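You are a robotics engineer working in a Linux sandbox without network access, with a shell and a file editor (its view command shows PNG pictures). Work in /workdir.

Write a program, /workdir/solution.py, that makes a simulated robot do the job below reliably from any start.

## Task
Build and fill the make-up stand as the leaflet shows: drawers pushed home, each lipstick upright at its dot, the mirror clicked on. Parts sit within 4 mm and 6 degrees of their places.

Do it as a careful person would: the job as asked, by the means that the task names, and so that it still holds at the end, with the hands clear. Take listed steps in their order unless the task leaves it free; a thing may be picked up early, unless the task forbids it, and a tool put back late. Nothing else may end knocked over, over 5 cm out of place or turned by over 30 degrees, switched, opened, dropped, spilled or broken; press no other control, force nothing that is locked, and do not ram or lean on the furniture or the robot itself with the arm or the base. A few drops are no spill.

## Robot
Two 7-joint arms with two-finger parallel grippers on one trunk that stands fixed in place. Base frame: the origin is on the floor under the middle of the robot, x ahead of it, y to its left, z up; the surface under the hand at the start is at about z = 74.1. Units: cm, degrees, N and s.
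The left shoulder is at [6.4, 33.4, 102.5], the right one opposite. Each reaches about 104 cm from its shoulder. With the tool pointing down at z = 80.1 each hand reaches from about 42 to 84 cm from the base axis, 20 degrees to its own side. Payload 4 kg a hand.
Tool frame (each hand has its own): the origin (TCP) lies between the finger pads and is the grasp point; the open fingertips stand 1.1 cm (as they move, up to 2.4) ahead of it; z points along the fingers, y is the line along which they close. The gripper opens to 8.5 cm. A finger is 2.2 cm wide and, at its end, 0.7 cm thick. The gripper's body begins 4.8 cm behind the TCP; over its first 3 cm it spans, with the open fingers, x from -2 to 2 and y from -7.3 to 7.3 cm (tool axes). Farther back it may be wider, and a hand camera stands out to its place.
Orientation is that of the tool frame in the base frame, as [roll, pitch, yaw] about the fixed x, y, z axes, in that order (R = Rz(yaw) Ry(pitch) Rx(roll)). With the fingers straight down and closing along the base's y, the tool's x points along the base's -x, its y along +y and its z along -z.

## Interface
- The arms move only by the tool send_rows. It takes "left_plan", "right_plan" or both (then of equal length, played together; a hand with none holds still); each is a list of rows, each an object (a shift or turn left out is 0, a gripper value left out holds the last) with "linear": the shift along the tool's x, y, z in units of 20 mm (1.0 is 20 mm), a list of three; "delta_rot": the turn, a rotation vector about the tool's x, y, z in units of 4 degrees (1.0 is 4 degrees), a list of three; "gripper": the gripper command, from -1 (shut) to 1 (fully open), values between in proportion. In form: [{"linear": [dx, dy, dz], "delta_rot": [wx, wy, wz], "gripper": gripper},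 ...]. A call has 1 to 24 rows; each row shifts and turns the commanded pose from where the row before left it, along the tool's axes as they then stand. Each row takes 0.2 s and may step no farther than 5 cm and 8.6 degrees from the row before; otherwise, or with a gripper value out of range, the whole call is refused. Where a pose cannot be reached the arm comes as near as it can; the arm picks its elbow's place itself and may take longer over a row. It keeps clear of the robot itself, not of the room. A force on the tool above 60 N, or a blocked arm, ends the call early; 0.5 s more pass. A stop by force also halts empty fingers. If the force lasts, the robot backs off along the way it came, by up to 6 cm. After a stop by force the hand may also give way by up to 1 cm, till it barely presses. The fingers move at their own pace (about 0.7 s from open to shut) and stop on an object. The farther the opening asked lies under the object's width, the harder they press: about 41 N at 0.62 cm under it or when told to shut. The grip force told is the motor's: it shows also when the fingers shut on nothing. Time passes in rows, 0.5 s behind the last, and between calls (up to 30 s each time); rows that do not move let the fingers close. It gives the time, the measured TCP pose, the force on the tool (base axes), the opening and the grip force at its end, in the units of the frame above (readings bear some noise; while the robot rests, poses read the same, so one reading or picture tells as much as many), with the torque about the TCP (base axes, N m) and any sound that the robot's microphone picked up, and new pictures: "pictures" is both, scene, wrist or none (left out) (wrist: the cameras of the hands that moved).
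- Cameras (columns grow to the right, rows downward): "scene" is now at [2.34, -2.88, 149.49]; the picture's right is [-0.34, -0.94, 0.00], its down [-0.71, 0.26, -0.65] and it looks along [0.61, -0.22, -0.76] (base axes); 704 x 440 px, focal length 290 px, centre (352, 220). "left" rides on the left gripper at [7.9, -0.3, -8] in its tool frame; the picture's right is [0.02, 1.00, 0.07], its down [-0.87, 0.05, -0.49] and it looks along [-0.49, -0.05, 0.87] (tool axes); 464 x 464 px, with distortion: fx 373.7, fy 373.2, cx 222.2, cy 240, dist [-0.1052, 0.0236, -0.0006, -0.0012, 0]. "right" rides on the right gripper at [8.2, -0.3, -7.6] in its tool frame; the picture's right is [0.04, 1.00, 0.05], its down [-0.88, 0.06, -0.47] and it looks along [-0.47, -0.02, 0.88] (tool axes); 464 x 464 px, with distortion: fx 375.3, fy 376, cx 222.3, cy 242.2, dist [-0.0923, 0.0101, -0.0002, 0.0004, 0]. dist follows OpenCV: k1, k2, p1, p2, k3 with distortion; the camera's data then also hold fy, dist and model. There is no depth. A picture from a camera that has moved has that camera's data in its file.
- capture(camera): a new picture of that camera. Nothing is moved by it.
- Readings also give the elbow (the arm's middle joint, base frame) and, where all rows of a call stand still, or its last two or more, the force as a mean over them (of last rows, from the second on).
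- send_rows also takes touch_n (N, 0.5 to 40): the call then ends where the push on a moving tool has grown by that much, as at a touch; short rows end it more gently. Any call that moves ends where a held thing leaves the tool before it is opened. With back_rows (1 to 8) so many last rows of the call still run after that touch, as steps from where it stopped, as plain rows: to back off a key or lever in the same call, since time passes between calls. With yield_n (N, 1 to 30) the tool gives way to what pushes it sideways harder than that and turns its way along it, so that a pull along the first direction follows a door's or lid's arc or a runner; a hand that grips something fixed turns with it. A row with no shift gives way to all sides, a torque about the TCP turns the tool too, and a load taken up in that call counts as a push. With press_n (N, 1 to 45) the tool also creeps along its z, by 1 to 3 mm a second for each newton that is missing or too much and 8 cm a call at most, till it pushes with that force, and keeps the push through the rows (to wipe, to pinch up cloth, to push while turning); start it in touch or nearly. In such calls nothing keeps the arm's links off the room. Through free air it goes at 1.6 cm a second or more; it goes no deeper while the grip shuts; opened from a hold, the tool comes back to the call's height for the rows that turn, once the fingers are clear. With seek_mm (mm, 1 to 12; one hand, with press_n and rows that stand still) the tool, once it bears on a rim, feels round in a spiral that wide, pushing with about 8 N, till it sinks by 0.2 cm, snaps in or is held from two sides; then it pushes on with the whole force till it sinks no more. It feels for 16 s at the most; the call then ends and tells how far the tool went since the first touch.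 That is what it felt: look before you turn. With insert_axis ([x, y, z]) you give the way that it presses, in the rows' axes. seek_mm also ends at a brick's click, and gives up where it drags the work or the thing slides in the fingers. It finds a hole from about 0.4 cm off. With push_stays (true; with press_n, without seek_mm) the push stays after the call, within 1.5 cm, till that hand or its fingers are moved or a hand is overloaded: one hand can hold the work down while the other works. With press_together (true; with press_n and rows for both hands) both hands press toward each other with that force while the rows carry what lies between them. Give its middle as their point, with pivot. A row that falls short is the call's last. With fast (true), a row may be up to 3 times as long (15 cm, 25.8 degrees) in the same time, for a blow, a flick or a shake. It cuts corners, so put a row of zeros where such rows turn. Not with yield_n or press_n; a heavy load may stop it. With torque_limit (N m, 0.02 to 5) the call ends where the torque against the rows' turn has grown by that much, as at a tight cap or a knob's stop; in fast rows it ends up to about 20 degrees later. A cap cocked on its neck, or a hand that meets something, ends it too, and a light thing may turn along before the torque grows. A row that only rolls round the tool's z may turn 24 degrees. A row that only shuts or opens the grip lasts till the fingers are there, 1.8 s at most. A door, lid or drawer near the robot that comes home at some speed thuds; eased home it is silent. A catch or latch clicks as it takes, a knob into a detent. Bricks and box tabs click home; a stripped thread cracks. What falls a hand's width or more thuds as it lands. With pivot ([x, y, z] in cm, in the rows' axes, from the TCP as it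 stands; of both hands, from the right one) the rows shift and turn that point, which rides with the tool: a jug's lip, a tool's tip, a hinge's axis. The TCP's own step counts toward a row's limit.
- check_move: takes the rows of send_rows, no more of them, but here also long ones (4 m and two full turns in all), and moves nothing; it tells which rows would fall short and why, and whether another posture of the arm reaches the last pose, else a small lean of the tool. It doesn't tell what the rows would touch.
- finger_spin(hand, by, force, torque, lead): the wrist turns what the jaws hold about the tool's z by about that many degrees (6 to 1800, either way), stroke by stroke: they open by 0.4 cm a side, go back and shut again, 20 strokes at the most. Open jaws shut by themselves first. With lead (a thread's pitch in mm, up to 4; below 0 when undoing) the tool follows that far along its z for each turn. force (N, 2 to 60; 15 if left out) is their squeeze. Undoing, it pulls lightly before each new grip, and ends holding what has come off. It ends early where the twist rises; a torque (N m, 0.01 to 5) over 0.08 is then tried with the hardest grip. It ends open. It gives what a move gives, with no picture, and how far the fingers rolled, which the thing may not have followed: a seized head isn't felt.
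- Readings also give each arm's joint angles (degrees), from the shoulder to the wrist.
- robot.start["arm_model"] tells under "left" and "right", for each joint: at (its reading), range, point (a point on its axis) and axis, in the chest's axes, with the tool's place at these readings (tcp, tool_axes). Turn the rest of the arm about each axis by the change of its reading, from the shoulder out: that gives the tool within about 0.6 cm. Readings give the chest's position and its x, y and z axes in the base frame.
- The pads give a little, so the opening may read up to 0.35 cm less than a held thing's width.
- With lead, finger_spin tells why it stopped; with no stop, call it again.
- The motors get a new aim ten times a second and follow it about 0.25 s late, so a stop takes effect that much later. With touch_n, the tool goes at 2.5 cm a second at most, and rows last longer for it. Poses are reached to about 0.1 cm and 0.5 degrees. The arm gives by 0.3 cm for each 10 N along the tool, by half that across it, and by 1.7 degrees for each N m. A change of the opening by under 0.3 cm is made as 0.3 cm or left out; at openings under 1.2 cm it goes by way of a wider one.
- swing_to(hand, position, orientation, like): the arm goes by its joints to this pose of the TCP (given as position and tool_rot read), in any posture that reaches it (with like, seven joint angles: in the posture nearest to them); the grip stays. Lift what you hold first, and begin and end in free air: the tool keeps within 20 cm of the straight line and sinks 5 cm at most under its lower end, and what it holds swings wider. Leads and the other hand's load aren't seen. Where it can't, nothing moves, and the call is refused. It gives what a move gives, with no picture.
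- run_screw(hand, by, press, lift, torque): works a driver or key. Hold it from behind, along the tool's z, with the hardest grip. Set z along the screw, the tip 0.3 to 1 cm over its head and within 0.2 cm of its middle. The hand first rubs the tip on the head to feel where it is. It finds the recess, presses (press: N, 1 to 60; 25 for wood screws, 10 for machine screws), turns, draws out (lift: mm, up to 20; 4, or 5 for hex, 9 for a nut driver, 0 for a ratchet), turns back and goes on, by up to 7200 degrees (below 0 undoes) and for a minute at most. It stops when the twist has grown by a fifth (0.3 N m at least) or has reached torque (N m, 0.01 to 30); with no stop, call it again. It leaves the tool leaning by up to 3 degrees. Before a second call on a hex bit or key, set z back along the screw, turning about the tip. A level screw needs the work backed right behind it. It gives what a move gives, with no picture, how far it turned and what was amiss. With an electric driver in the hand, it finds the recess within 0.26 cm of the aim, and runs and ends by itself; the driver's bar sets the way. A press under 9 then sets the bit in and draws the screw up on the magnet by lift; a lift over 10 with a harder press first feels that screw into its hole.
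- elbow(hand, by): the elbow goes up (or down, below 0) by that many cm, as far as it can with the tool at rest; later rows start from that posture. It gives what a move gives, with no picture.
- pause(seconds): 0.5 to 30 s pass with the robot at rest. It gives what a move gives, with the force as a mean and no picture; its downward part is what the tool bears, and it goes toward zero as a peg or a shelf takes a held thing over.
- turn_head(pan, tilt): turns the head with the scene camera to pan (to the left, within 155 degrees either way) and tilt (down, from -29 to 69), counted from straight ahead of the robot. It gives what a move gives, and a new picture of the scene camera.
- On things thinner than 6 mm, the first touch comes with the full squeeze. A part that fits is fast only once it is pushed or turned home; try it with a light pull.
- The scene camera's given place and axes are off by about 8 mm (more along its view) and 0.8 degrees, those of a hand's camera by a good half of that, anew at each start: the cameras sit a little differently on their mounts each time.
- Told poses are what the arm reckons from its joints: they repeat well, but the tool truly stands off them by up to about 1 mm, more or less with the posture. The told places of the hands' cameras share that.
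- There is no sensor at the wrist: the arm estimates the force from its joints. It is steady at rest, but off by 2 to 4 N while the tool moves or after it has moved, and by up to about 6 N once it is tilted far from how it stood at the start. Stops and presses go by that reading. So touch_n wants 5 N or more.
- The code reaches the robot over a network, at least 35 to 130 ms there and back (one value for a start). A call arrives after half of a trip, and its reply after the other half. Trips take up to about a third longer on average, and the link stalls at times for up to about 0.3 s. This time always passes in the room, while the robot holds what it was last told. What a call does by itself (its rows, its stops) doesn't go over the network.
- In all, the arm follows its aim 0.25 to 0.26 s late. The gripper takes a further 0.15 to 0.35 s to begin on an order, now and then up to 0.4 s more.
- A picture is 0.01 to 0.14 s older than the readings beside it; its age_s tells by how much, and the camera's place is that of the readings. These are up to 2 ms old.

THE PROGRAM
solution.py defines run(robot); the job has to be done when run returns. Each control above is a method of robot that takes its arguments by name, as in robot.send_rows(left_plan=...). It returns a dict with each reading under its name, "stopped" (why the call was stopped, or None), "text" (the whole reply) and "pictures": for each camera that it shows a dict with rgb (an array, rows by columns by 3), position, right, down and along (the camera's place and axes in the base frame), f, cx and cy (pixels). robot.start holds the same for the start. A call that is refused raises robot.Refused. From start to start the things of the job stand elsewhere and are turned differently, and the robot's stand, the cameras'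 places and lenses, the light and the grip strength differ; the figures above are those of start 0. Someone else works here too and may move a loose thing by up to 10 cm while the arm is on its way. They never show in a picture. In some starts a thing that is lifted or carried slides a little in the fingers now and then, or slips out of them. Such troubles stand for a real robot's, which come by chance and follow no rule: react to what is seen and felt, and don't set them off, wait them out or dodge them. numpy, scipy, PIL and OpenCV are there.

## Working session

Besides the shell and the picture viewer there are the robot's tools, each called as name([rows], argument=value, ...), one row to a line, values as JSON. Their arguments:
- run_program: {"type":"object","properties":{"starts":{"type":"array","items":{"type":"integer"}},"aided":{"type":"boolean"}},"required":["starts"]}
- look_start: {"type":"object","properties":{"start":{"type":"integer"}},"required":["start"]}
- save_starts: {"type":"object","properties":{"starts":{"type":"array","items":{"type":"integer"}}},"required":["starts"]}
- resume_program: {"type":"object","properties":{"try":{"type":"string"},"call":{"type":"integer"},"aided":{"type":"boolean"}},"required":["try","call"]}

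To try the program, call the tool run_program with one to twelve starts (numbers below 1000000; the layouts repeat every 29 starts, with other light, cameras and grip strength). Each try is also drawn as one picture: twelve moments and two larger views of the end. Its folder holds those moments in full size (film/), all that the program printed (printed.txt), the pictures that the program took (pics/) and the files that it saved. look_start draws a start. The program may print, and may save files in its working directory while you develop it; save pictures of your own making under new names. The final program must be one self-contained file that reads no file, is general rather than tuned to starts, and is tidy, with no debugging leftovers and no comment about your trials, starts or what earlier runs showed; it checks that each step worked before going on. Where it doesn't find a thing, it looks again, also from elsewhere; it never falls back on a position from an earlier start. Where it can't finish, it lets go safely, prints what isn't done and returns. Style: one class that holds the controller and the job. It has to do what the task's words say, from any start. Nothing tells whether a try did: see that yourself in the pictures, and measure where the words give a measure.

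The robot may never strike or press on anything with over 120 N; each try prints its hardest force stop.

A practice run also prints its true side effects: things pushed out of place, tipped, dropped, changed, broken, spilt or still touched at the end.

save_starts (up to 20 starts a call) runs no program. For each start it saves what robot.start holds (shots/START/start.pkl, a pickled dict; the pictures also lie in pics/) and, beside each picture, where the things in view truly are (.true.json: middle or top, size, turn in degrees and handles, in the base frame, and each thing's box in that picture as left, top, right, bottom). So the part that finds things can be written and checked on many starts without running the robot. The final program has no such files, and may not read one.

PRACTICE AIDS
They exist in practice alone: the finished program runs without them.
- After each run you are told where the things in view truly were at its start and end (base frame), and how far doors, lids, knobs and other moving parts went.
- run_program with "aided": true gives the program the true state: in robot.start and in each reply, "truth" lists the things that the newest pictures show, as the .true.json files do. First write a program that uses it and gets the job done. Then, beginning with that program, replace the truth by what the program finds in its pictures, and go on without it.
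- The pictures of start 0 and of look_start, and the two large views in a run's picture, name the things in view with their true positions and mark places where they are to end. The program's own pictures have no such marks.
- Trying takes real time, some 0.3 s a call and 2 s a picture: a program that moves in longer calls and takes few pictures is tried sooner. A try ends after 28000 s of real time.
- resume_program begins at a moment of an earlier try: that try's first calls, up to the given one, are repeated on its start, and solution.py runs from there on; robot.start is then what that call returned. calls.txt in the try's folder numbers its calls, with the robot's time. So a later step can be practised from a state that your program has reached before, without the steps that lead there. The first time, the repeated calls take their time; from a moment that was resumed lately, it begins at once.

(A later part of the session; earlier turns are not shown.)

```bash
cd /workdir && cat src/c_parts.py src/d_edge.py
```

```text
# ---------------------------------------------------------------- the parts
# Each part's frame lies at the middle of its foot, as the part sits in the stand: x along the stand, y to its rear.
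# The sizes are nominal; the kit's true scale is measured in the pictures.

SLOTS = (-11.8, 0., 11.8)
HOLES = (-9., -5.4, -1.8, 1.8, 5.4, 9.)
CUPS = {'powder brush': (-10., 10.), 'shadow brush': (-5.6, 5.6)}
BAYS = (-5.9, 5.9)
FOOTPRINT = np.array([(-13.2, 13.2), (-7.5, 7.5)])
FORECOURT = np.array([(-11.3, 11.3), (-21.6, -7.5)])  # where the drawers are led in
ROUND = 24  # the number of ways round in which a round part is tried
DEEP_GRIP = 2.7  # how low an upright is held to slide the base by it
PANELS = ('upright', 'back panel')
SHADES = ('ruby', 'rose', 'coral', 'plum', 'cocoa', 'onyx')
SLOT_Y, GROOVE_Y, DRAWER_Y, HOLE_Y, DOT_Y, CUP_Y = .1, 6.55, .2, .1, -1.68, 5.2
BASE_TOP, TAB, STOREY, DECK_TOP, HOLE_FLOOR, HOLDER_TOP, CUP_TOP, POST_TOP, PIN = 1.4, .8, 5.8, .9, 1.3, 2.9, 3.7, 7., 1.25


def base_items():
    items = box(13.2, 7.5, (.22, BASE_TOP), 'wood') + box(12.4, 6.7, (0, .22), '', False)
    return items + rim(0, GROOVE_Y, BASE_TOP, 12.05, .335) + sum((rim(x, SLOT_Y, BASE_TOP, .44, 2.55) for x in SLOTS), [])


def upright_items():
    items = [item for item in box(.4, 6, (TAB, TAB + STOREY), 'wood') if item[0] == 'solid' or abs(item[1][1]) > 2.5]
    return items + [item for item in box(.38, 2.48, (.05, 7.3), 'wood')
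                    if item[0] == 'solid' or not TAB < item[1][2] < TAB + STOREY]


def deck_items():
    items = box(13.2, (-6.6, 7.4), (0, DECK_TOP), 'wood') + box(10.8, (-2.4, 1.8), (DECK_TOP, HOLDER_TOP), 'white')
    items += box(1.18, (CUP_Y - 1.18, CUP_Y + 1.18), (DECK_TOP, CUP_TOP), 'brass') + rim(0, CUP_Y, CUP_TOP, .64, .64)
    for x in SLOTS[::2]:
        items += rim(x, 0, DECK_TOP, .44, 2.55)
    for x in HOLES:
        items += ring((x, HOLE_Y, HOLDER_TOP), 1.) + ring((x, DOT_Y, HOLDER_TOP), .47)
    for x in sum(CUPS.values(), ()):
        items += rod(x, CUP_Y, (DECK_TOP, CUP_TOP), .9, 'brass')
    return items


def drawer_items():
    items = [item for item in box(5.35, 6, (0, 5.45), 'pink') if item[0] == 'edge'] + rim(0, 0, 5.45, 4.96, 5.61)
    for side in (-1, 1):
        items += box((4.96 * side, 5.35 * side), 6, (0, 5.45), 'pink', False)
        items += box(5.35, (5.61 * side, 6 * side), (0, 5.45), 'pink', False)
    return items + box(5.35, 6, (0, .4), 'pink', False) + box(.75, (-7.95, -6), (2.05, 4.1), 'brass')


def lipstick_items(shade):
    items = rod(0, 0, (0, 2.55), .94, 'brass') + rod(0, 0, (2.55, 7.1), .94, shade)
    return items + ring(.05 * Z, .92) + ring(2.55 * Z, .94) + ring(7.08 * Z, .92)


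def brush_items(handle, head, heights, radii):
    items = rod(0, 0, (0, 7.5), .6, handle) + rod(0, 0, (7.5, 9.5), .6, 'brass') + ring(.05 * Z, .58) + ring(7.5 * Z, .6)
    for low, high, radius in zip(heights, heights[1:], radii):
        items += rod(0, 0, (low, high), radius, head, False)
    return items


def mirror_items():
    disc = shift(z=5.65) @ turn(X, 90)
    items = [('solid', disc, np.array([4, 4, .42]), True, 'brass'), ('solid', disc, np.array([3.7, 3.7, .6]), True, '')]
    for radius, y in ((4, -.42), (4, .42), (3.7, -.6), (3.7, .6)):
        items += ring((0, y, 5.65), radius, (X, Z))
    return items + rod(0, 0, (0, 1.7), .86, 'brass') + ring(.05 * Z, .84)


def leaflet_items():
    """The board, with the wooden patches of its two boldest drawings."""
    patches = ((6.1, 18.4), (1.7, 3.5)), ((6.1, 18.4), (5.4, 7.7)), ((-5, -1), (2.4, 4))
    return box(20.9, (0, .2), (0, 29.7), '') + sum((box(xs, (-.06, 0), zs, 'wood', False) for xs, zs in patches), [])


def grips(width, closing, xs, ys, zs, cost=0., leans=range(-60, 61, 10), reach=1.):
    """Ways to hold a part: the fingers close along an axis, lean about it and reach so far past one of the points."""
    return [Record(width=width, closing=closing, point=np.array(point, float), lean=lean, flip=flip, reach=reach,
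                   cost=cost + .6 * norm(np.abs(point) - np.abs([xs[0], ys[0], zs[0]])),
                   axes=aligning(Y, closing) @ turn(Y, lean) @ FINGERS_DOWN @ turn(Z, flip))
            for point in itertools.product(xs, ys, zs) for flip in (0, 180) for lean in leans]


def low_grips(width, closing, xs, ys, zs, height, downs=(-90, 90)):
    """Grips for a fallen part, whose points lie at that height above the table; at the leans in downs the tool points down."""
    return [grip for down in downs for tilt in (0, -15, 15, -30, 30) for slope in [np.radians(abs(tilt))]
            for grip in grips(width, closing, xs, ys, zs, 8 + .15 * abs(tilt) / height, [down + tilt],
                              (.95 * height - .14 - 1.1 * np.sin(slope)) / np.cos(slope))]


def tipped(axis, *angles):
    return [turn(axis, angle) for angle in angles]


PUSHES = grips(0, X, [0], [-13], [3.5], leans=range(-30, 61, 15)) + grips(0, Y, [0], [-13], [3], 2, range(-45, 46, 15))


def all_kinds():
    """Each kind of thing: how many ways round it looks the same, its grips, the depth of its seat, the ways in which it
    may fall, and how high it stands at first and how deep in its holder."""
    def kind(items, symmetry, holds=(), depth=0., falls=tipped(X, 25, 50, 72, 90, 108), stance=pose(), sunk=0.):
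        return Record(shape=shape(items), symmetry=symmetry, stance=stance, sunk=sunk, depth=depth, falls=falls,
                      turns=np.array([turn(Z, 360 * i / symmetry) for i in range(symmetry)]),
                      grips=[grip for grip in holds if symmetry == 1 or grip.closing[2] or not grip.flip])

    raised, cup, leaning = shift(z=.38), CUP_TOP - DECK_TOP, (0, 18, 36, 54, 72, 90)
    upright = (grips(.8, X, [0], [0, -2, 2, -4.6, 4.6], [5.2, 6.2]) + grips(.8, X, [0], [0], [6.95], 4)
               + grips(.8, X, [0], [0], [DEEP_GRIP], 8) + grips(.8, X, [0], [0], [7.7], 30)
               + low_grips(STOREY, Z, [0], [-4.2, 4.2], [TAB + STOREY / 2], .4))
    panel = grips(.6, Y, [-2.5, 2.5, -5, 5, -8, 8], [0], [4.4, 5.5]) + low_grips(6.47, Z, [0, -4, 4, -8, 8], [0], [3.27], .3, [0])
    deck = (grips(4.2, Y, [0, -2.8, 2.8], [-.3], [2.3]) + grips(4.2, Y, [0, -2.8, 2.8], [-.3], [2.7], 4)
            + grips(4.2, Y, [-7, 7], [-.3], [2.3, 2.7], 24) + grips(2.36, X, [0], [CUP_Y], [2.7, 3.1], 14, range(-65, 66, 5)))
    drawer = (grips(.39, Y, [-2.4, 2.4], [-5.8], [4]) + grips(.39, Y, [0], [5.8], [4], 3)
              + grips(.39, X, [-5.15, 5.15], [-3.5], [4], 9) + grips(1.5, X, [0], [-7.4, -7.9], [3.1], 6, range(-30, 211, 15))
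              + grips(2.05, Z, [0], [-7.4], [3.08], 9, range(-90, 91, 30)))
    brush = grips(1.2, Y, [0], [0], [7, 6, 8, 4.5]) + low_grips(1.2, Y, [0], [0], [7, 3.5], .6)
    post = grips(1.2, Y, [0], [0], [5.4]) + low_grips(1.2, Y, [0], [0], [5.4, 2], .6)
    mirror = grips(1.2, Y, [0], [0], [6.7]) + low_grips(1.72, X, [0], [0], [.2], .86)
    lipstick = (grips(1.88, Y, [0], [0], [5.3]) + low_grips(1.88, Y, [0], [0], [5.3, 1.8], .94)
                + grips(1.88, Y, [0], [0], [3.5], 16, (-105, -90, -75, 75, 90, 105), .35))
    return {
        'base': kind(base_items(), 1, falls=()),
        'upright': kind(upright_items(), 2, upright, TAB, tipped(Y, *leaning), raised, 1.2),
        'back panel': kind(box(12, .3, (.03, 6.5), 'white'), 2, panel, TAB, tipped(X, *leaning), raised),
        'deck': kind(deck_items(), 1, deck, TAB, ()),
        'drawer': kind(drawer_items(), 1, drawer, falls=tipped(X, -90, -15, 15, 180) + tipped(Y, -90, -15, 15, 90)),
        'powder brush': kind(brush_items('ebony', 'sable', (9.5, 10.6, 12.8, 13.4), (.9, 1.3, .9)),
                             ROUND, brush, cup, stance=raised, sunk=2.3),
        'shadow brush': kind(brush_items('teal', 'cream', (9.5, 11.1, 11.8), (.55, .35)), ROUND, brush, cup, stance=raised, sunk=2.3),
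        'post': kind(box(.6, .6, (0, POST_TOP), 'brass') + rod(0, 0, (POST_TOP, POST_TOP + PIN), .29, 'brass'),
                     4, post, cup, stance=raised, sunk=2.3),
        'mirror': kind(mirror_items(), 2, mirror, PIN, tipped(X, 20, 45, 70, 90, 105), shift(z=.9)),
        'leaflet': kind(leaflet_items(), 1, falls=(), stance=turn(X, -30)),
        **{shade + ' lipstick': kind(lipstick_items(shade), ROUND, lipstick, HOLDER_TOP - HOLE_FLOOR) for shade in SHADES}}


def resting(body, turned):
    """The pose in which a shape, so turned, lies on the floor of its frame."""
    corners = apply(turned, body.corners)
    return shift(*-apply(turned, body.centre)[:2], -corners[..., 2].min()) @ turned


def seat_of(place):
    return place.host.part.pose @ place.seat


def fingertip(opening):
    """How far the fingertips stand ahead of the TCP."""
    return np.sqrt(5.749 ** 2 - (opening / 2 - .57) ** 2) - 3.3


@functools.lru_cache(maxsize=None)
def hand_shape(opening, skin=False):
    gap, tip = opening / 2, fingertip(opening)
    boxes = [(2, 6.3 + gap / 4, (-9.8, -4.75)), ((-5.4, -3), 1.5, (-12.3, -8.2)),
             ((6.4, 9.9), 1.7, (-11.6, -7.6)), ((3, 8), 1.7, (-14, -10.5)), ((3.8, 7.6), 4.7, (-17, -14))]
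    items = rod(0, 0, (-14, -8.5), 3.9, '', False) + rod(0, 0, (-36, -14), 4.9, '', False)
    for side in (-1, 1):
        def span(inner, outer):
            return side * inner, side * min(outer, 7.4)

        boxes += [(1.1, span(gap, gap + .7), (tip - 3.75, tip)), (.8, span(gap + .1, gap + 1.25), (tip - 4.2, tip - .65)),
                  (1.35, span(gap + .1, gap + 3), (tip - 5.8, tip - 4.2)),
                  (1.95, span(gap + .1, gap + 1.4), (tip - 5.8, tip - 4.4)),
                  (1.95, span(.7 * gap + .2, gap + 4.4), (-4.75, tip - 5.6))]
        for x, y in ((1.103, .156), (1.103, .664), (-1.088, .005)):
            items += line((x, side * (gap + y), tip - 3.4), (x, side * (gap + y), tip - .5), step=.2)
        items += line((-.7, side * gap, tip + .01), (.7, side * gap, tip + .01), step=.15)
        for x, z in ((1.06, tip - .272), (1.1, tip - 3.732)):
            items += line((x, side * (gap + .18), z), (x, side * (gap + .6), z), step=.05)
    return shape(items + sum((box(*limits, '', False) for limits in boxes), []), skin)


# ---------------------------------------------------------------- fitting shapes to the edges in pictures

def told_camera(picture):
    axes = np.array([picture['right'], picture['down'], picture['along']]).T
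    return pose(picture['position'], Rotation.from_matrix(axes).as_matrix())


def make_view(name, picture, mount, tools, hands):
    """A picture with all that is needed to place it; mount and error are the corrections to its told pose."""
    return Record(name=name, told=told_camera(picture), mount=mount, tools=tools, hands=hands,
                  rgb=picture['rgb'],  #D
                  error=Record(pose=pose()), centre=np.array([picture['cx'], picture['cy']]) - .5,
                  focal=np.array([picture['f'], picture.get('fy', picture['f'])]), lens=picture.get('dist', [0] * 5),
                  smooth=cv2.GaussianBlur(picture['rgb'].astype(np.float32), (0, 0), .7), tones=None)


def camera_of(view, subject=None):
    """The camera's pose; the arm's error plays no part for what rides on the camera's own hand."""
    frame = view.told @ view.mount.pose
    return frame if subject is not None and subject.hand == view.name else frame @ view.error.pose


def placed(subject, view):
    return view.tools[subject.hand] @ subject.pose if subject.hand else subject.pose


def project(view, camera, points):
    local = (points - camera[:3, 3]) @ camera[:3, :3]
    depth = np.maximum(local[..., 2], 1e-3)
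    x, y = local[..., 0] / depth, local[..., 1] / depth
    k1, k2, p1, p2, k3 = view.lens
    r = np.minimum(x * x + y * y, 1.6)
    gain = 1 + r * (k1 + r * (k2 + r * k3)) + np.clip(2 * (p1 * y + p2 * x), -.02, .02)
    return np.stack([x * gain + p2 * r, y * gain + p1 * r], -1) * view.focal + view.centre


def inside(view, pixels, border=3):
    return ((pixels > border) & (pixels < np.array(view.smooth.shape[1::-1]) - 1 - border)).all(-1)


def sample(image, pixels):
    grid = np.clip(pixels, -9, 9999).astype(np.float32)
    values = cv2.remap(image, grid.reshape(len(grid), -1, 2), None, cv2.INTER_LINEAR, borderMode=cv2.BORDER_REPLICATE)
    return values.reshape(pixels.shape[:-1] + image.shape[2:])


def unhidden(eye, points, blockers):
    """Which points an eye sees past the blockers, given as (shape, pose, margin)."""
    seen, rays = np.ones(len(points), bool), unit(points - eye)
    for body, frame, margin in blockers:
        towards = apply(frame, body.centre) - eye
        near = seen & (towards @ towards - (rays @ towards) ** 2 < body.radius ** 2)
        if near.any():
            back = inverse(frame)
            seen[near] = ~hidden_by(body, apply(back, eye), apply(back, points[near]), margin)
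    return seen


def visible(view, points, things, subject=None):
    camera = camera_of(view, subject)
    seen = inside(view, project(view, camera, points))
    if seen.any():
        blockers = [(item, -.04) for item in things] + [(hand, .12) for hand in view.hands if hand is not subject]
        seen[seen] = unhidden(camera[:3, 3], points[seen], [(item.shape, placed(item, view), m) for item, m in blockers])
    return seen


def sighting(view, subject, others):
    """The edge points of a thing that a view should show."""
    body, frame = subject.shape, placed(subject, view)
    to_eye = apply(inverse(frame), camera_of(view, subject)[:3, 3]) - body.points
    level = to_eye * [1, 1, 0]
    lean = np.minimum(abs(body.radii) / (norm(level, axis=1) + 1e-9), 1)[:, None]
    points = (body.points + abs(body.radii)[:, None] * lean * unit(level)
              + body.radii[:, None] * np.sqrt(1 - lean ** 2) * np.cross(Z, unit(level)))
    pixels_per_cm = view.focal[0] / norm(to_eye, axis=1)
    widths = (body.faces @ unit(to_eye)[:, :, None])[..., 0].min(1) * pixels_per_cm
    crease = widths > 0
    spacing = EDGE_STEP * pixels_per_cm * norm(np.cross(body.tangents, unit(to_eye)), axis=1)
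    keep = ~(crease & (widths < 3)) & (lean[:, 0] < .7) & ((points[:, 2] > subject.sunk) | (subject.sunk == 0))
    keep &= visible(view, apply(frame, points), [subject] + excluding(others, [subject]), subject)
    weights = np.where(crease, .5, 1) * np.minimum(spacing / 4, 1)
    return Record(view=view, subject=subject, points=points[keep], tangents=body.tangents[keep], weights=weights[keep])


def sightings(views, subjects, others=()):
    found = [sighting(view, subject, others) for view in views for subject in subjects]
    return [seen for seen in found if len(seen.points) > 3]


def riding(seen, carrier):
    """A sighting as a part of another thing, to which its subject is fixed."""
    seat = inverse(carrier.pose) @ seen.subject.pose
    return Record(view=seen.view, subject=carrier, points=apply(seat, seen.points), tangents=seen.tangents @ seat[:3, :3].T,
                  weights=seen.weights)


def finger_sightings(views):
    return [sighting(view, view.hands[0], ()) for view in views]


def scan(seen, reach):
    """Samples how strong the picture's edges are across each edge point, in half pixels to either side."""
    view = seen.view
    frame, camera = placed(seen.subject, view), camera_of(view, seen.subject)
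    seen.world = apply(frame, seen.points)
    pixels = project(view, camera, seen.world + .01 * np.array([0 * X, X, Y, Z])[:, None])
    seen.pixels, slopes = pixels[0], (pixels[1:] - pixels[0]) / .01
    along = unit(np.einsum('ink,ni->nk', slopes, seen.tangents @ frame[:3, :3].T))
    seen.across = along[:, ::-1] * [1, -1]
    seen.gain = np.einsum('ink,nk->ni', slopes, seen.across)
    steps = np.arange(-2 * reach - 1, 2 * reach + 2) / 2
    track = seen.pixels[:, None] + steps[:, None] * seen.across[:, None]
    colours = sum(sample(view.smooth, track + side * along[:, None]) for side in (-1.3, 0, 1.3)) / 3
    seen.contrast = cv2.GaussianBlur(norm(colours[:, 2:] - colours[:, :-2], axis=2), (5, 1), .9)


def match(seen, tolerance):
    """Finds the offset, in pixels, from each edge point to the picture's edge that suits it best."""
    reach = int(2.5 * tolerance + 2)
    scan(seen, reach)
    before, here, after = seen.contrast[:, :-2], seen.contrast[:, 1:-1], seen.contrast[:, 2:]
    peak = (here >= before) & (here > after)
    offsets = (np.arange(1 - 2 * reach, 2 * reach) + (before - after) / np.minimum(2 * (before + after) - 4 * here, -1e-6)) / 2
    strength = peak * here ** 2 / (here ** 2 + 6. ** 2)
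    best = (strength * here ** .3 * np.exp(-.5 * np.minimum((offsets / tolerance) ** 2, 50))).argmax(1)[:, None]
    seen.strength = np.take_along_axis(strength, best, 1)[:, 0]
    seen.offsets = np.take_along_axis(offsets * peak, best, 1)[:, 0]


def leverage(seen, frame):
    """Pixels that each edge point moves for a step of the given frame."""
    moments = np.cross(seen.world - frame[:3, 3], seen.gain)
    return np.c_[seen.gain @ frame[:3, :3], np.radians(moments) @ frame[:3, :3]]


def normal_equations(all_seen, free, tolerance, extra=None, extras=0):
    """Least-squares terms of the matched edges; free lists (record, spread of its six steps, expected pose)."""
    slots = {id(record): 6 * i + np.arange(6) for i, (record, _, _) in enumerate(free)}
    prior = np.r_[np.concatenate([np.maximum(spread, 1e-4) for _, spread, _ in free]) ** -2, np.ones(extras)]
    matrix = np.diag(prior)
    vector = prior * np.r_[np.concatenate([difference(r.pose, expected) for r, _, expected in free]), np.zeros(extras)]
    for seen in all_seen:
        match(seen, tolerance)
        view, subject = seen.view, seen.subject
        by_camera = -leverage(seen, camera_of(view, subject))
        movers = [(subject, leverage(seen, placed(subject, view))), (view.mount, by_camera)]
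        movers += [(view.error, by_camera)] if subject.hand != view.name else []
        blocks = [(slots[id(record)], block) for record, block in movers if id(record) in slots]
        blocks += [(6 * len(free) + np.arange(extras), extra(seen))] if extras else []
        columns, jacobian = np.concatenate([b[0] for b in blocks]), np.hstack([b[1] for b in blocks])
        weights = seen.weights * seen.strength / (1 + (seen.offsets / tolerance) ** 2) ** 2 / tolerance ** 2
        matrix[np.ix_(columns, columns)] += jacobian.T * weights @ jacobian
        vector[columns] += jacobian.T @ (weights * seen.offsets)
    return matrix, vector


def adjust(all_seen, free, tolerances=(2.5, 1.5, 1., .8, .8), extra=None, extras=0):
    """Moves the free poses until the edges agree; returns the last step and its covariance."""
    for tolerance in tolerances:
        matrix, vector = normal_equations(all_seen, free, tolerance, extra, extras)
        step = np.linalg.solve(matrix, vector)
        for i, (record, _, _) in enumerate(free):
            record.pose = nudged(record.pose, step[6 * i:])
    return step, np.linalg.inv(matrix)


def search(all_seen, record, spread, moves):
    """Moves a pose to where most edges are met, anywhere within its spread; moves gives the pixels per step."""
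    if not all_seen:
        return
    spread, rows = np.asarray(spread, float), []
    for seen in all_seen:
        scan(seen, 1)
    typical = np.concatenate([norm(moves(seen) * spread, axis=1) for seen in all_seen])
    reach, stride = int(np.clip(3 * np.percentile(typical, 90), 4, 70)), 1 + len(typical) // 350
    for seen in all_seen:
        scan(seen, reach)
        rows.append(np.c_[moves(seen), seen.weights[:, None] * seen.contrast / (seen.contrast + 15)][::stride])
    rows = np.vstack(rows).astype(np.float32)
    levers, profiles = rows[:, :6], np.pad(rows[:, 6:], ((0, 0), (1, 1)))
    starts = np.arange(len(rows)) * profiles.shape[1] + 2 * reach + 1
    random = np.random.default_rng(0)
    best = np.zeros((1, 6))
    for width, count in ((1.1, 4000), (.35, 2000), (.15, 1500), (.06, 1000)):
        blurred = cv2.GaussianBlur(profiles, (0, 1), max(.25 * width * np.median(typical), .6), sigmaY=.01).ravel()
        steps = np.vstack([best, best[np.arange(count) % len(best)] + width * random.normal(size=(count, 6))])
        offsets = np.rint((2 * steps * spread).astype(np.float32) @ levers.T).astype(np.int32)
        scores = blurred[starts + np.clip(offsets, -2 * reach - 1, 2 * reach + 1)].sum(1)
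        scores *= 1 - .004 * (steps ** 2 @ (spread > 0))
        best = steps[np.argsort(-scores)[:count // 60]]
    record.pose = nudged(record.pose, best[0] * spread)


def support(all_seen):
    """How well the pictures show the expected edges, those along each axis counting alike, and how much should be in sight."""
    met, total = np.zeros((2, 3))
    for seen in all_seen:
        match(seen, 1.)
        weights = seen.weights[:, None] * seen.tangents ** 2
        met += seen.strength * np.exp(-.5 * (seen.offsets / 1.2) ** 2) @ weights
        total += weights.sum(0)
    return np.cbrt(np.prod((met + 6 * met.sum() / max(total.sum(), 1e-9)) / (total + 6))), total.sum()


def fit(subject, views, spread, others=(), wide=True):
    """Fits a thing's pose to the views; returns its support, the amount in sight and the pose's covariance."""
    free = [(subject, np.asarray(spread, float), subject.pose)]
    all_seen = sightings(views, [subject], others)
    if wide and all_seen:
        search(all_seen, subject, spread, lambda seen: leverage(seen, placed(subject, seen.view)))
        adjust(all_seen, free, (2.,))
        all_seen = sightings(views, [subject], others)
    _, covariance = adjust(all_seen, free, (1.5, 1., .8, .8))
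    return Record(covariance=covariance, **dict(zip(('support', 'amount'), support(all_seen))))
```

```bash
cd /workdir && cat src/e_find.py src/f_move.py
```

```text
# ---------------------------------------------------------------- finding things by their colours
# A colour is told against the table's: log ratios of red to green and of green to blue, and log brightness.

COLOURS = {  # name: (middle, spread)
    'table': ((0, 0, -.1), (.07, .08, .25)), 'white': ((.03, .05, .45), (.08, .1, .17)),
    'dark': ((.28, .22, -.6), (.13, .12, .35)), 'pale': ((.2, .45, .42), (.12, .14, .2)),
    'wood': ((.25, .52, 0), (.14, .22, .5)), 'brass': ((.25, .62, -.3), (.15, .27, .5)),
    'gleam': ((.26, .7, -.3), (.15, .27, .5)), 'ebony': ((.19, .15, -1.22), (.14, .15, .3)),
    'pink': ((.42, .01, .15), (.14, .09, .35)), 'sable': ((.3, .23, -.26), (.1, .1, .3)),
    'cream': ((.14, .21, .22), (.1, .1, .3)), 'teal': ((-.62, .02, -.6), (.3, .14, .35)),
    'ruby': ((1.05, -.04, -.05), (.33, .33, .35)), 'rose': ((.48, -.17, .18), (.14, .1, .35)),
    'coral': ((.59, .46, .27), (.15, .24, .3)), 'plum': ((.49, -.57, -.32), (.2, .2, .35)),
    'cocoa': ((.39, .25, -.47), (.14, .13, .3)), 'onyx': ((.04, .02, -1.15), (.14, .14, .3))}
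CELL = .4
GRID_ORIGIN, GRID_CELLS = np.array([20., -90.]), (248, 464)


def cells_of(points):
    return tuple(np.clip(np.rint((points[:, :2] - GRID_ORIGIN) / CELL), 0, np.array(GRID_CELLS) - 1).astype(int).T)


def within(radius, place):
    return norm(GRID_ORIGIN + CELL * np.stack(np.indices(GRID_CELLS), -1) - place[:2], axis=2) < radius


def distance_map(points):
    """How far each cell lies outside the area that the points span."""
    hull = cv2.convexHull(np.int32(cells_of(points)).T[:, ::-1].copy())
    return CELL * cv2.distanceTransform(cv2.fillConvexPoly(np.ones(GRID_CELLS, np.uint8), hull, 0), cv2.DIST_L2, 3)


def table_colour(views, height):
    """The commonest colour that one camera sees at the table's height, as log RGB."""
    points = np.stack(np.meshgrid(np.arange(50., 90), np.arange(-45., 50), height), -1).reshape(-1, 3)
    logs = np.log(4 + np.vstack([sample(view.smooth, project(view, camera_of(view), points))[visible(view, points, [])]
                                 for view in views]))
    hues = logs - logs.mean(1, keepdims=True)
    alike = max((norm(hues - hue, axis=1) < .05 for hue in hues[::len(hues) // 200 + 1]), key=np.sum)
    return hues[alike].mean(0) + np.median(logs[alike].mean(1))


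def uncovered(view, things):
    """A mask of the pixels that show neither a hand nor one of the things."""
    mask, camera = np.ones(view.smooth.shape[:2], np.uint8), camera_of(view)
    for blocker in list(things) + view.hands:
        corners = apply(placed(blocker, view), blocker.shape.corners)
        for pixels in project(view, camera, corners[apply(inverse(camera), corners)[..., 2].min(1) > 1]):
            cv2.fillConvexPoly(mask, cv2.convexHull(np.clip(pixels, -3000, 3000).astype(np.int32)), 0)
    return cv2.erode(mask, np.ones((3, 3)))


def tones(view):
    """A view's colours against the table's, with the fall of the light over the picture taken out."""
    if view.tones is None:
        red, green, blue = cv2.split(np.log(view.smooth + 4) - view.mount.table.astype(np.float32))
        level = np.maximum(np.maximum(red, green), blue)
        bare = (np.hypot(red - green, green - blue) < .1) * (abs(level) < .8) * uncovered(view, [])
        sums = cv2.GaussianBlur(cv2.resize(np.dstack([bare * level, bare]), (29, 29), interpolation=cv2.INTER_AREA), (0, 0), 3)
        level -= cv2.resize(sums[..., 0] / (sums[..., 1] + .03), level.shape[::-1])
        view.tones = np.dstack([red - green, green - blue, level])
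    return view.tones


def likeness(values, colour):
    """How surely each of the tones is that colour, rather than the table's, a rival's or some other."""
    def closeness(name):
        middle, spread = np.float32(COLOURS[name])
        return np.exp(-.5 * np.minimum((values - middle) ** 2 @ spread ** -2, 50))

    rivals = SHADES if colour in SHADES else ('gleam', 'dark') if colour == 'gleam' else (colour,)
    return closeness(colour) / (sum(map(closeness, rivals)) + closeness('table') + .02)


def layer_maker(views, known, height, area=1, doubt=.6):
    """Returns a function that maps, over an area of the table, where all views show a colour at a height above it."""
    masks = [uncovered(view, known) for view in views]
    knots = GRID_ORIGIN + CELL * (8 * np.stack(np.indices(np.array(GRID_CELLS) // 8), -1) + 3.5)

    @functools.lru_cache(maxsize=None)
    def pictures(colour):
        return [np.dstack([np.uint8(255 * likeness(tones(view), colour)) * mask, 255 * mask])
                for view, mask in zip(views, masks)]

    @functools.lru_cache(maxsize=None)
    def layer(colour, z):
        points = np.dstack([knots, np.full(knots.shape[:2], height + z)])
        grids = [np.clip(project(view, camera_of(view), points), -9999, 9999).astype(np.float32) for view in views]
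        sums = sum(np.float32(cv2.remap(picture, cv2.resize(grid, GRID_CELLS[::-1]), None, cv2.INTER_LINEAR))
                   for grid, picture in zip(grids, pictures(colour)))
        return area * sums[..., 0] / (sums[..., 1] + 255 * doubt)

    return layer


def table_area(views, height):
    """The cells that lie on the table top."""
    bare = np.uint8(layer_maker(views, [], height, doubt=.05)('table', 0) > .42)
    bare = cv2.morphologyEx(bare, cv2.MORPH_OPEN, np.ones((7, 7)))
    count, labels, stats, _ = cv2.connectedComponentsWithStats(bare)
    patches = [label for label in range(1, count) if stats[label, cv2.CC_STAT_AREA] > .15 * bare.sum()]
    return cv2.fillConvexPoly(0 * bare, cv2.convexHull(cv2.findNonZero(np.uint8(np.isin(labels, patches)))), 1)


def spread_out(points, count):
    """So many of the points that lie far from each other."""
    chosen, distances = [], np.full(len(points), np.inf)
    for _ in range(min(count, len(points))):
        chosen.append(distances.argmax())
        distances = np.minimum(distances, norm(points - points[chosen[-1]], axis=1))
    return points[chosen]


def marks_of(body, stance, sunk):
    """Weighted points at which a shape so standing shows each of its colours, and points beside it where it doesn't."""
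    points, normals = apply(stance, body.skin), body.normals @ stance[:3, :3].T
    looks = np.select([(body.colours == 'wood') & (normals[:, 2] > .7), body.colours == 'brass'], ['pale', 'gleam'], body.colours)
    usable = (looks != '') & (body.skin[:, 2] >= sunk) & (normals[:, 2] > np.where(np.isin(looks, ('wood', 'white')), .4, -.4))
    colours, counts = np.unique(looks[usable], return_counts=True)
    marks = []
    for colour, share in zip(colours, np.sqrt(counts) / np.sqrt(counts).sum()):
        own = usable & (looks == colour)
        beside = np.vstack([points[own] + apply(turn(Z, angle), X) for angle in range(0, 360, 45)])
        beside = beside[KDTree(points[own, :2]).query(beside[:, :2])[0] > .9]
        for places, weight in (((points - .2 * normals)[own], share), (beside, -.8 * share)):
            places = spread_out(places, int(40 * share) + 1)
            marks += [Record(place=place, colour=colour, weight=np.float32(weight / len(places))) for place in places]
    return marks


def proposals(marks, period, layer, area):
    """Yields the level poses in an area at which the marks are met best, each with its score."""
    places = np.array([mark.place for mark in marks])
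    rows, columns = np.nonzero(area)
    corner = np.array([rows.min(), columns.min()])
    area = area[corner[0]:rows.max() + 1, corner[1]:columns.max() + 1]
    yaws = np.arange(0, period, min(15., 45 / norm(places[:, :2], axis=1).max()))
    scores = np.zeros((len(yaws),) + area.shape, np.float32)
    turns = np.array([turn(Z, yaw)[:2, :3] for yaw in yaws])
    for mark in marks:
        padded = mark.weight * np.pad(layer(mark.colour, round(mark.place[2] / .7) * .7), 90)
        for score, (i, j) in zip(scores, np.rint(turns @ mark.place / CELL).astype(int) + corner + 90):
            score += padded[i:i + area.shape[0], j:j + area.shape[1]]
    scores *= area
    while True:
        k, i, j = np.unravel_index(scores.argmax(), scores.shape)
        yield scores[k, i, j], shift(*(GRID_ORIGIN + CELL * (corner + (i, j)))) @ turn(Z, yaws[k])
        scores[abs(wrapped(yaws - yaws[k], period)) < min(25, period / 8), max(i - 4, 0):i + 5, max(j - 4, 0):j + 5] = 0


def colour_match(subject, views, others):
    """How well the views show each of a thing's colours where it should be; a colour out of sight counts as doubtful."""
    body = subject.shape
    _, labels, counts = np.unique(body.colours, return_inverse=True, return_counts=True)
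    picks = np.flatnonzero(~np.isin(body.colours, ('', 'white')) & (body.skin[:, 2] >= subject.sunk)
                           & (np.random.default_rng(0).random(len(labels)) < 250 / counts[labels]))
    found = {colour: [.2] for colour in body.colours[picks]}
    for view in views if found else ():
        frame, camera = placed(subject, view), camera_of(view, subject)
        points = apply(frame, body.skin[picks])
        seen = (body.normals[picks] @ frame[:3, :3].T * unit(camera[:3, 3] - points)).sum(1) > .3
        seen &= visible(view, points, [subject] + excluding(others, [subject]), subject)
        for colour in set(body.colours[picks][seen]):
            pixels = project(view, camera, points[seen & (body.colours[picks] == colour)])
            found[colour].extend(likeness(sample(tones(view), pixels), colour))
    return np.prod([np.mean(values) ** (1 / len(found)) for values in found.values()]) if found else .72


# ---------------------------------------------------------------- the controller and the job

ATTEMPTS = 4  # at each step
WIDE_OPEN = 8.5
TALLEST = 13.  # of the parts
STAND_OFF = 7.  # from how far back the hand closes in on a part
IN_STAND = np.array([.15, .15, .15, 2, 2, 2])  # how far a pose may be off: three shifts and three turns
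ARM_ERROR = np.array([.06, .06, .06, .1, .1, .1])
HANDOVER = 22.  # what passing a part from hand to hand costs, against strained joints and tight gaps
DRAWN_OUT, ON_LEDGE, AT_MOUTH = 14.4, 13.2, 12.1  # how far from home a drawer is clear of the base, the deck and the uprights
RELEASES = (3., 5.)  # how far from home a drawer may be let go
FOUND = .43  # edge support times colour match from which a thing counts as seen
SURE = .5  # edge support from which a measurement counts
GAZES = np.array([turn(Z, bearing) @ turn(X, -90 - dip) @ turn(Z, roll)  # ways for a camera to face
                  for bearing in range(0, 360, 20) for dip in (25, 40, 57, 75) for roll in range(0, 360, 30)])


class StandBuilder:
    def __init__(self, robot):
        self.robot, self.state = robot, robot.start
        self.troubles = RuntimeError, LookupError, ValueError, robot.Refused
        self.aims = {hand: self.tool(hand) for hand in SIDES}
        self.mounts = {hand: Record(pose=pose(), told=inverse(self.tool(hand)) @ told_camera(robot.start['pictures'][hand]))
                       for hand in SIDES}
        self.parks = {hand: shift(44, 44 * side, 108) @ FINGERS_DOWN for hand, side in SIDES.items()}
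        self.kinds = all_kinds()
        self.scale, self.height = 1., 74.  # of the kit and of the table; both are measured in the survey
        self.things = []  # all that has been found
        self.stand = []  # the parts that sit in their places
        self.holders = np.zeros((0, 3))  # points on the dark rack, block and plate that the parts come in
        self.places = []
        self.pushes = []  # the poses of the shut fingers on a drawer's knob
        self.table = self.margins = None  # maps of the table top, and of how far each cell lies within its usable part
        self.bounds = np.zeros((1, 3))  # the edges of the area that the robot and the job take up
        self.awkward = []  # hands, each with a pose that it could not get to
        self.lost = []  # things that have to be found again
        self.heard, self.dots_read = '', False
        self.base = self.way = self.plan = None

    # ------------------------------------------------------------ moving

    def tool(self, hand):
        axes = Rotation.from_euler('xyz', self.state[hand + '_tool_rot'], degrees=True).as_matrix()
        return pose(self.state[hand + '_position'], axes)

    def opening(self, hand):
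        return self.state[hand + '_opening']

    def joints(self, hand):
        return np.array(self.state[hand + '_joint angles'])

    def held(self, hand):
        return [item for item in self.things if item.hand == hand]

    def where(self, item):
        return self.tool(item.hand) @ item.pose if item.hand else item.pose

    def play(self, paths, opening=None, **options):
        """Leads hands through lists of poses; tells whether they were stopped as the options ask."""
        count, plans = max(map(len, paths.values())), {}
        grip = {} if opening is None else {'gripper': float(np.clip(2 * opening / WIDE_OPEN - 1, -1, 1))}
        for hand, path in paths.items():
            path = [self.aims[hand]] + path + path[-1:] * (count - len(path))
            plans[hand + '_plan'], self.aims[hand] = rows_through(path, **grip), path[-1]
        for first in range(0, count, 24):
            self.state = self.robot.send_rows(**{key: rows[first:first + 24] for key, rows in plans.items()}, **options)
            self.heard += str(self.state.get('heard', ''))
            if self.state['stopped'] or any(apart(path[:first + 24][-1], self.tool(hand))[0] > 4 for hand, path in paths.items()):
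                break
        log_play(self, paths, opening, options)  #D
        for hand in paths:
            distance, angle = apart(self.aims[hand], self.tool(hand))
            if self.state['stopped'] or 'press_n' in options or distance > .6 or angle > 2.5:
                self.aims[hand] = self.tool(hand)
        if self.state['stopped'] and (not options or 'left the tool' in self.state['stopped']):
            raise RuntimeError(self.state['stopped'].split(';')[0])
        return bool(self.state['stopped'])

    def move(self, hand, *stops, step=2., **options):
        """Short straight moves that end at rest."""
        return self.play({hand: straight([self.aims[hand], *stops], step) + [stops[-1]]}, **options)

    def set_opening(self, hand, opening):
        self.play({hand: [self.aims[hand]] * 2}, opening)

    def obstacles(self, without=()):
        """Points on all that stands on the table; a panel in the rack leans aside for a finger, so it counts as thinner."""
        clouds = [self.holders]
        for item in excluding(self.things, without):
            give = .33 * (item.name in PANELS) * len(excluding([item], self.stand))
            clouds += [] if item.hand else [apply(item.pose, item.shape.skin - item.shape.normals * [give, give, 0])]
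        return np.vstack(clouds)

    def hand_points(self, hand):
        """Points on a hand and on what it holds."""
        return np.vstack([apply(self.tool(hand), hand_shape(round(self.opening(hand), 1), True).skin)]
                         + [apply(self.where(item), item.shape.skin) for item in self.held(hand)])

    def clearance(self, body, frames, points, enough):
        """The least distance of a shape, at any of the poses, from the points and from the table.
        Until all parts are found, they may stand anywhere on it."""
        centres = np.array([apply(frame, body.centre) for frame in frames])
        reach, floor = body.radius + enough, self.height + TALLEST * (not self.stand)
        points = points[((points > centres.min(0) - reach) & (points < centres.max(0) + reach)).all(1)]
        return min(min(gap_to(body, frame, points, enough), apply(frame, body.corners)[..., 2].min() - floor) for frame in frames)

    def room(self, hand, tool, points, enough=3.):
        """The clearance of a hand as it is now, with what it holds, at a tool pose."""
        load = [(hand_shape(round(self.opening(hand), 1)), tool)] + [(item.shape, tool @ item.pose) for item in self.held(hand)]
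        return min(self.clearance(body, [frame], points, enough) for body, frame in load)

    def arm_gap(self, hand, tools):
        """How near an arm and its load come to the other arm and its load, or to crossing it, at any of the tool poses."""
        def balls(side, poses):
            loads = [np.c_[apply(tool @ item.pose, spread_out(item.shape.corners.reshape(-1, 3), 10)), np.ones(10)]
                     for item in self.held(side) for tool in poses]
            return np.vstack([arm_balls(side, poses)] + loads)

        other = self.tool(OTHER[hand])
        return min(ball_gap(balls(hand, tools), balls(OTHER[hand], [other])), *SIDES[hand] * (wrists(tools) - wrists(other))[:, 1])

    def overreach(self, tools):
        """How far each tool pose takes hand or wrist out to where there may be a wall or, low down, somebody's things."""
        points = np.array([np.asarray(tools)[:, :3, 3], wrists(tools)])
        beyond = (points[..., :2] @ self.bounds[:, :2].T + self.bounds[:, 2]).max(2)
        return (beyond - np.interp(points[..., 2] - self.height, (22, 30), (3, 10))).max(0, initial=0)

    def strain(self, hand, tools, spare=2.):
        """A cost for each tool pose: for joints near their limits, a spinning wrist and overreach; infinite out of reach."""
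        margin = ease(hand, tools)
        spin = abs(posture(hand, tools)[:, 6] - self.joints(hand)[6])
        costs = .02 * np.maximum(28 - margin, 0) ** 2 + .02 * spin + .25 * self.overreach(tools) ** 2
        costs += sum(40 * np.exp(-norm((tools - tool) * [2, 2, 2, .1], axis=(1, 2)) ** 2) for side, tool in self.awkward if side == hand)
        return np.where((margin > spare) & (wrists(tools)[:, 0] > 18), costs, np.inf)

    def plan_travel(self, hand, goal, shunning, feasible=lambda path: True):
        """The lowest feasible way to a pose that keeps clear of everything on the table and, if shunning, of the other arm."""
        start, points, best = self.aims[hand], self.obstacles(), (30, None)
        if shunning:
            points = np.vstack([points, self.hand_points(OTHER[hand])])
        ends = [(end[:3, 3], self.room(hand, end, points)) for end in (start, goal)]
        climbs = (0, .5, 1) if self.held(hand) else (1,)  # the share of the height that is gained at once
        for back, rise, lean, climb in itertools.product((0, 9), (0, 3, 6, 10, 15, 21, 28), (0, 25), climbs):
            first, last = (drawn_in(hand, end @ shift(z=-back)) if back else end for end in (start, goal))
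            level = min(max(first[2, 3], last[2, 3]) + rise, self.height + 38)
            stops = [shift(z=share * max(level - end[2, 3], 0)) @ end for end, share in ((first, climb), (last, 1))]
            stops = [drawn_in(hand, pose(stop[:3, 3], (turn(Y, -lean) @ stop)[:3, :3])) for stop in stops]
            path = route(hand, self.joints(hand), [start, first, stops[0]], [stops[1], last, goal]) + [goal]
            fault = drawbacks = max(-ease(hand, path).min(), 0) + max(self.overreach(path).max() - self.overreach([start, goal]).max(), 0)
            if shunning:
                fault = drawbacks = drawbacks + max(min(self.arm_gap(hand, [start, goal]), 0) - self.arm_gap(hand, path), 0)
            for tool in straight([start] + path, 2.3):
                if fault < best[0]:
                    wanted = min([2.5] + [free - .4 + .1 * norm(tool[:3, 3] - end) for end, free in ends])
                    fault = max(fault, drawbacks + 20 * (wanted - self.room(hand, tool, points)))
            if fault < best[0] and feasible(path):
                best = fault, path
            if best[0] <= 2 + back:
                break
        log('travel fault', hand, best[0], *(['ease', ease(hand, best[1]).min(), posture(hand, best[1])[ease(hand, best[1]).argmin()].round(), ease(hand, best[1]).argmin(), len(best[1]), 'over', self.overreach(best[1]).max()] if best[1] else []), start, goal) if best[0] > 2 else None  #D
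        if not best[1] or ends[1][1] < .1:
            raise RuntimeError(f'there is no free way for the {hand} arm')
        return best[1]

    def cross(self, hand, goal, later, yielding):
        """Takes a hand to a pose stretch by stretch, with the elbow kept up, as the plan supposes."""
        def feasible(poses):
            rows = rows_through([self.aims[hand]] + poses[::-1 - len(poses) // 24][::-1])
            return 'fall short' not in self.robot.check_move(**{hand + '_plan': rows})['text']

        shunning, flipped = yielding or self.held(OTHER[hand]), self.joints(hand)[5] < 0
        path = self.plan_travel(hand, goal, shunning)
        if not shunning and self.arm_gap(hand, path + list(later)) < 5:
            self.park(OTHER[hand])
        if not feasible(path):
            log('TANGLED', hand, self.joints(hand), goal)  #D
            if not shunning:
                self.park(OTHER[hand])
            path = self.plan_travel(hand, goal, shunning, feasible)
        for stretch in np.array_split(np.array(path), 1 + len(path) // 12):
            laboured = self.held(hand) and norm((stretch[:, :3, 3] - shoulder(hand))[:, :2], axis=1).max() > 80
            self.move(hand, *stretch, step=1. if laboured else 4.7)
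            distance, angle = apart(self.tool(hand), stretch[-1])
            if not flipped and abs(posture(hand, stretch)[-1] - self.joints(hand))[3:].max() > 30:
                log('ELBOW', hand, self.joints(hand).round(), posture(hand, stretch)[-1].round())  #D
                self.state = self.robot.elbow(hand=hand, by=20)
            if distance > .8 or angle > 2.5 or self.joints(hand)[5] < 0 and not flipped:
                log('ASTRAY', hand, distance, angle, self.joints(hand).round(), goal)  #D
                raise RuntimeError(f'the {hand} arm did not follow its way')
        if distance > .25:
            self.aims[hand] = self.tool(hand)

    def travel(self, hand, goal, later=(), yielding=False):
        """Moves through free air; unless this arm is yielding, the other makes way for it and for the poses that come later."""
        if self.joints(hand)[5] < 0:  # a flipped wrist is bent back high above the table
            log('UNFLIP', hand, self.joints(hand).round())  #D
            self.cross(hand, tool_in_posture(hand, np.r_[0, 10, 0, 110, self.joints(hand)[4:] * [1, 0, 1] - 30 * Y]), (), yielding)
            self.play({hand: swept(hand, self.joints(hand), np.r_[self.joints(hand)[:5], 35, self.joints(hand)[6]])})
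        self.awkward.append((hand, goal))  # until the hand is there
        self.cross(hand, goal, later, yielding)
        self.awkward.pop()

    def park(self, hand):
        """Takes an arm out of the way."""
        if apart(self.tool(hand), self.parks[hand])[0] > 2:
            self.travel(hand, self.parks[hand], yielding=True)

    def park_both(self):
        hands = sorted(SIDES, key=lambda side: len(self.held(side)))
        with contextlib.suppress(RuntimeError):  # the other arm may have to go first
            self.park(hands[0])
        for hand in hands[::-1]:
            self.park(hand)
```

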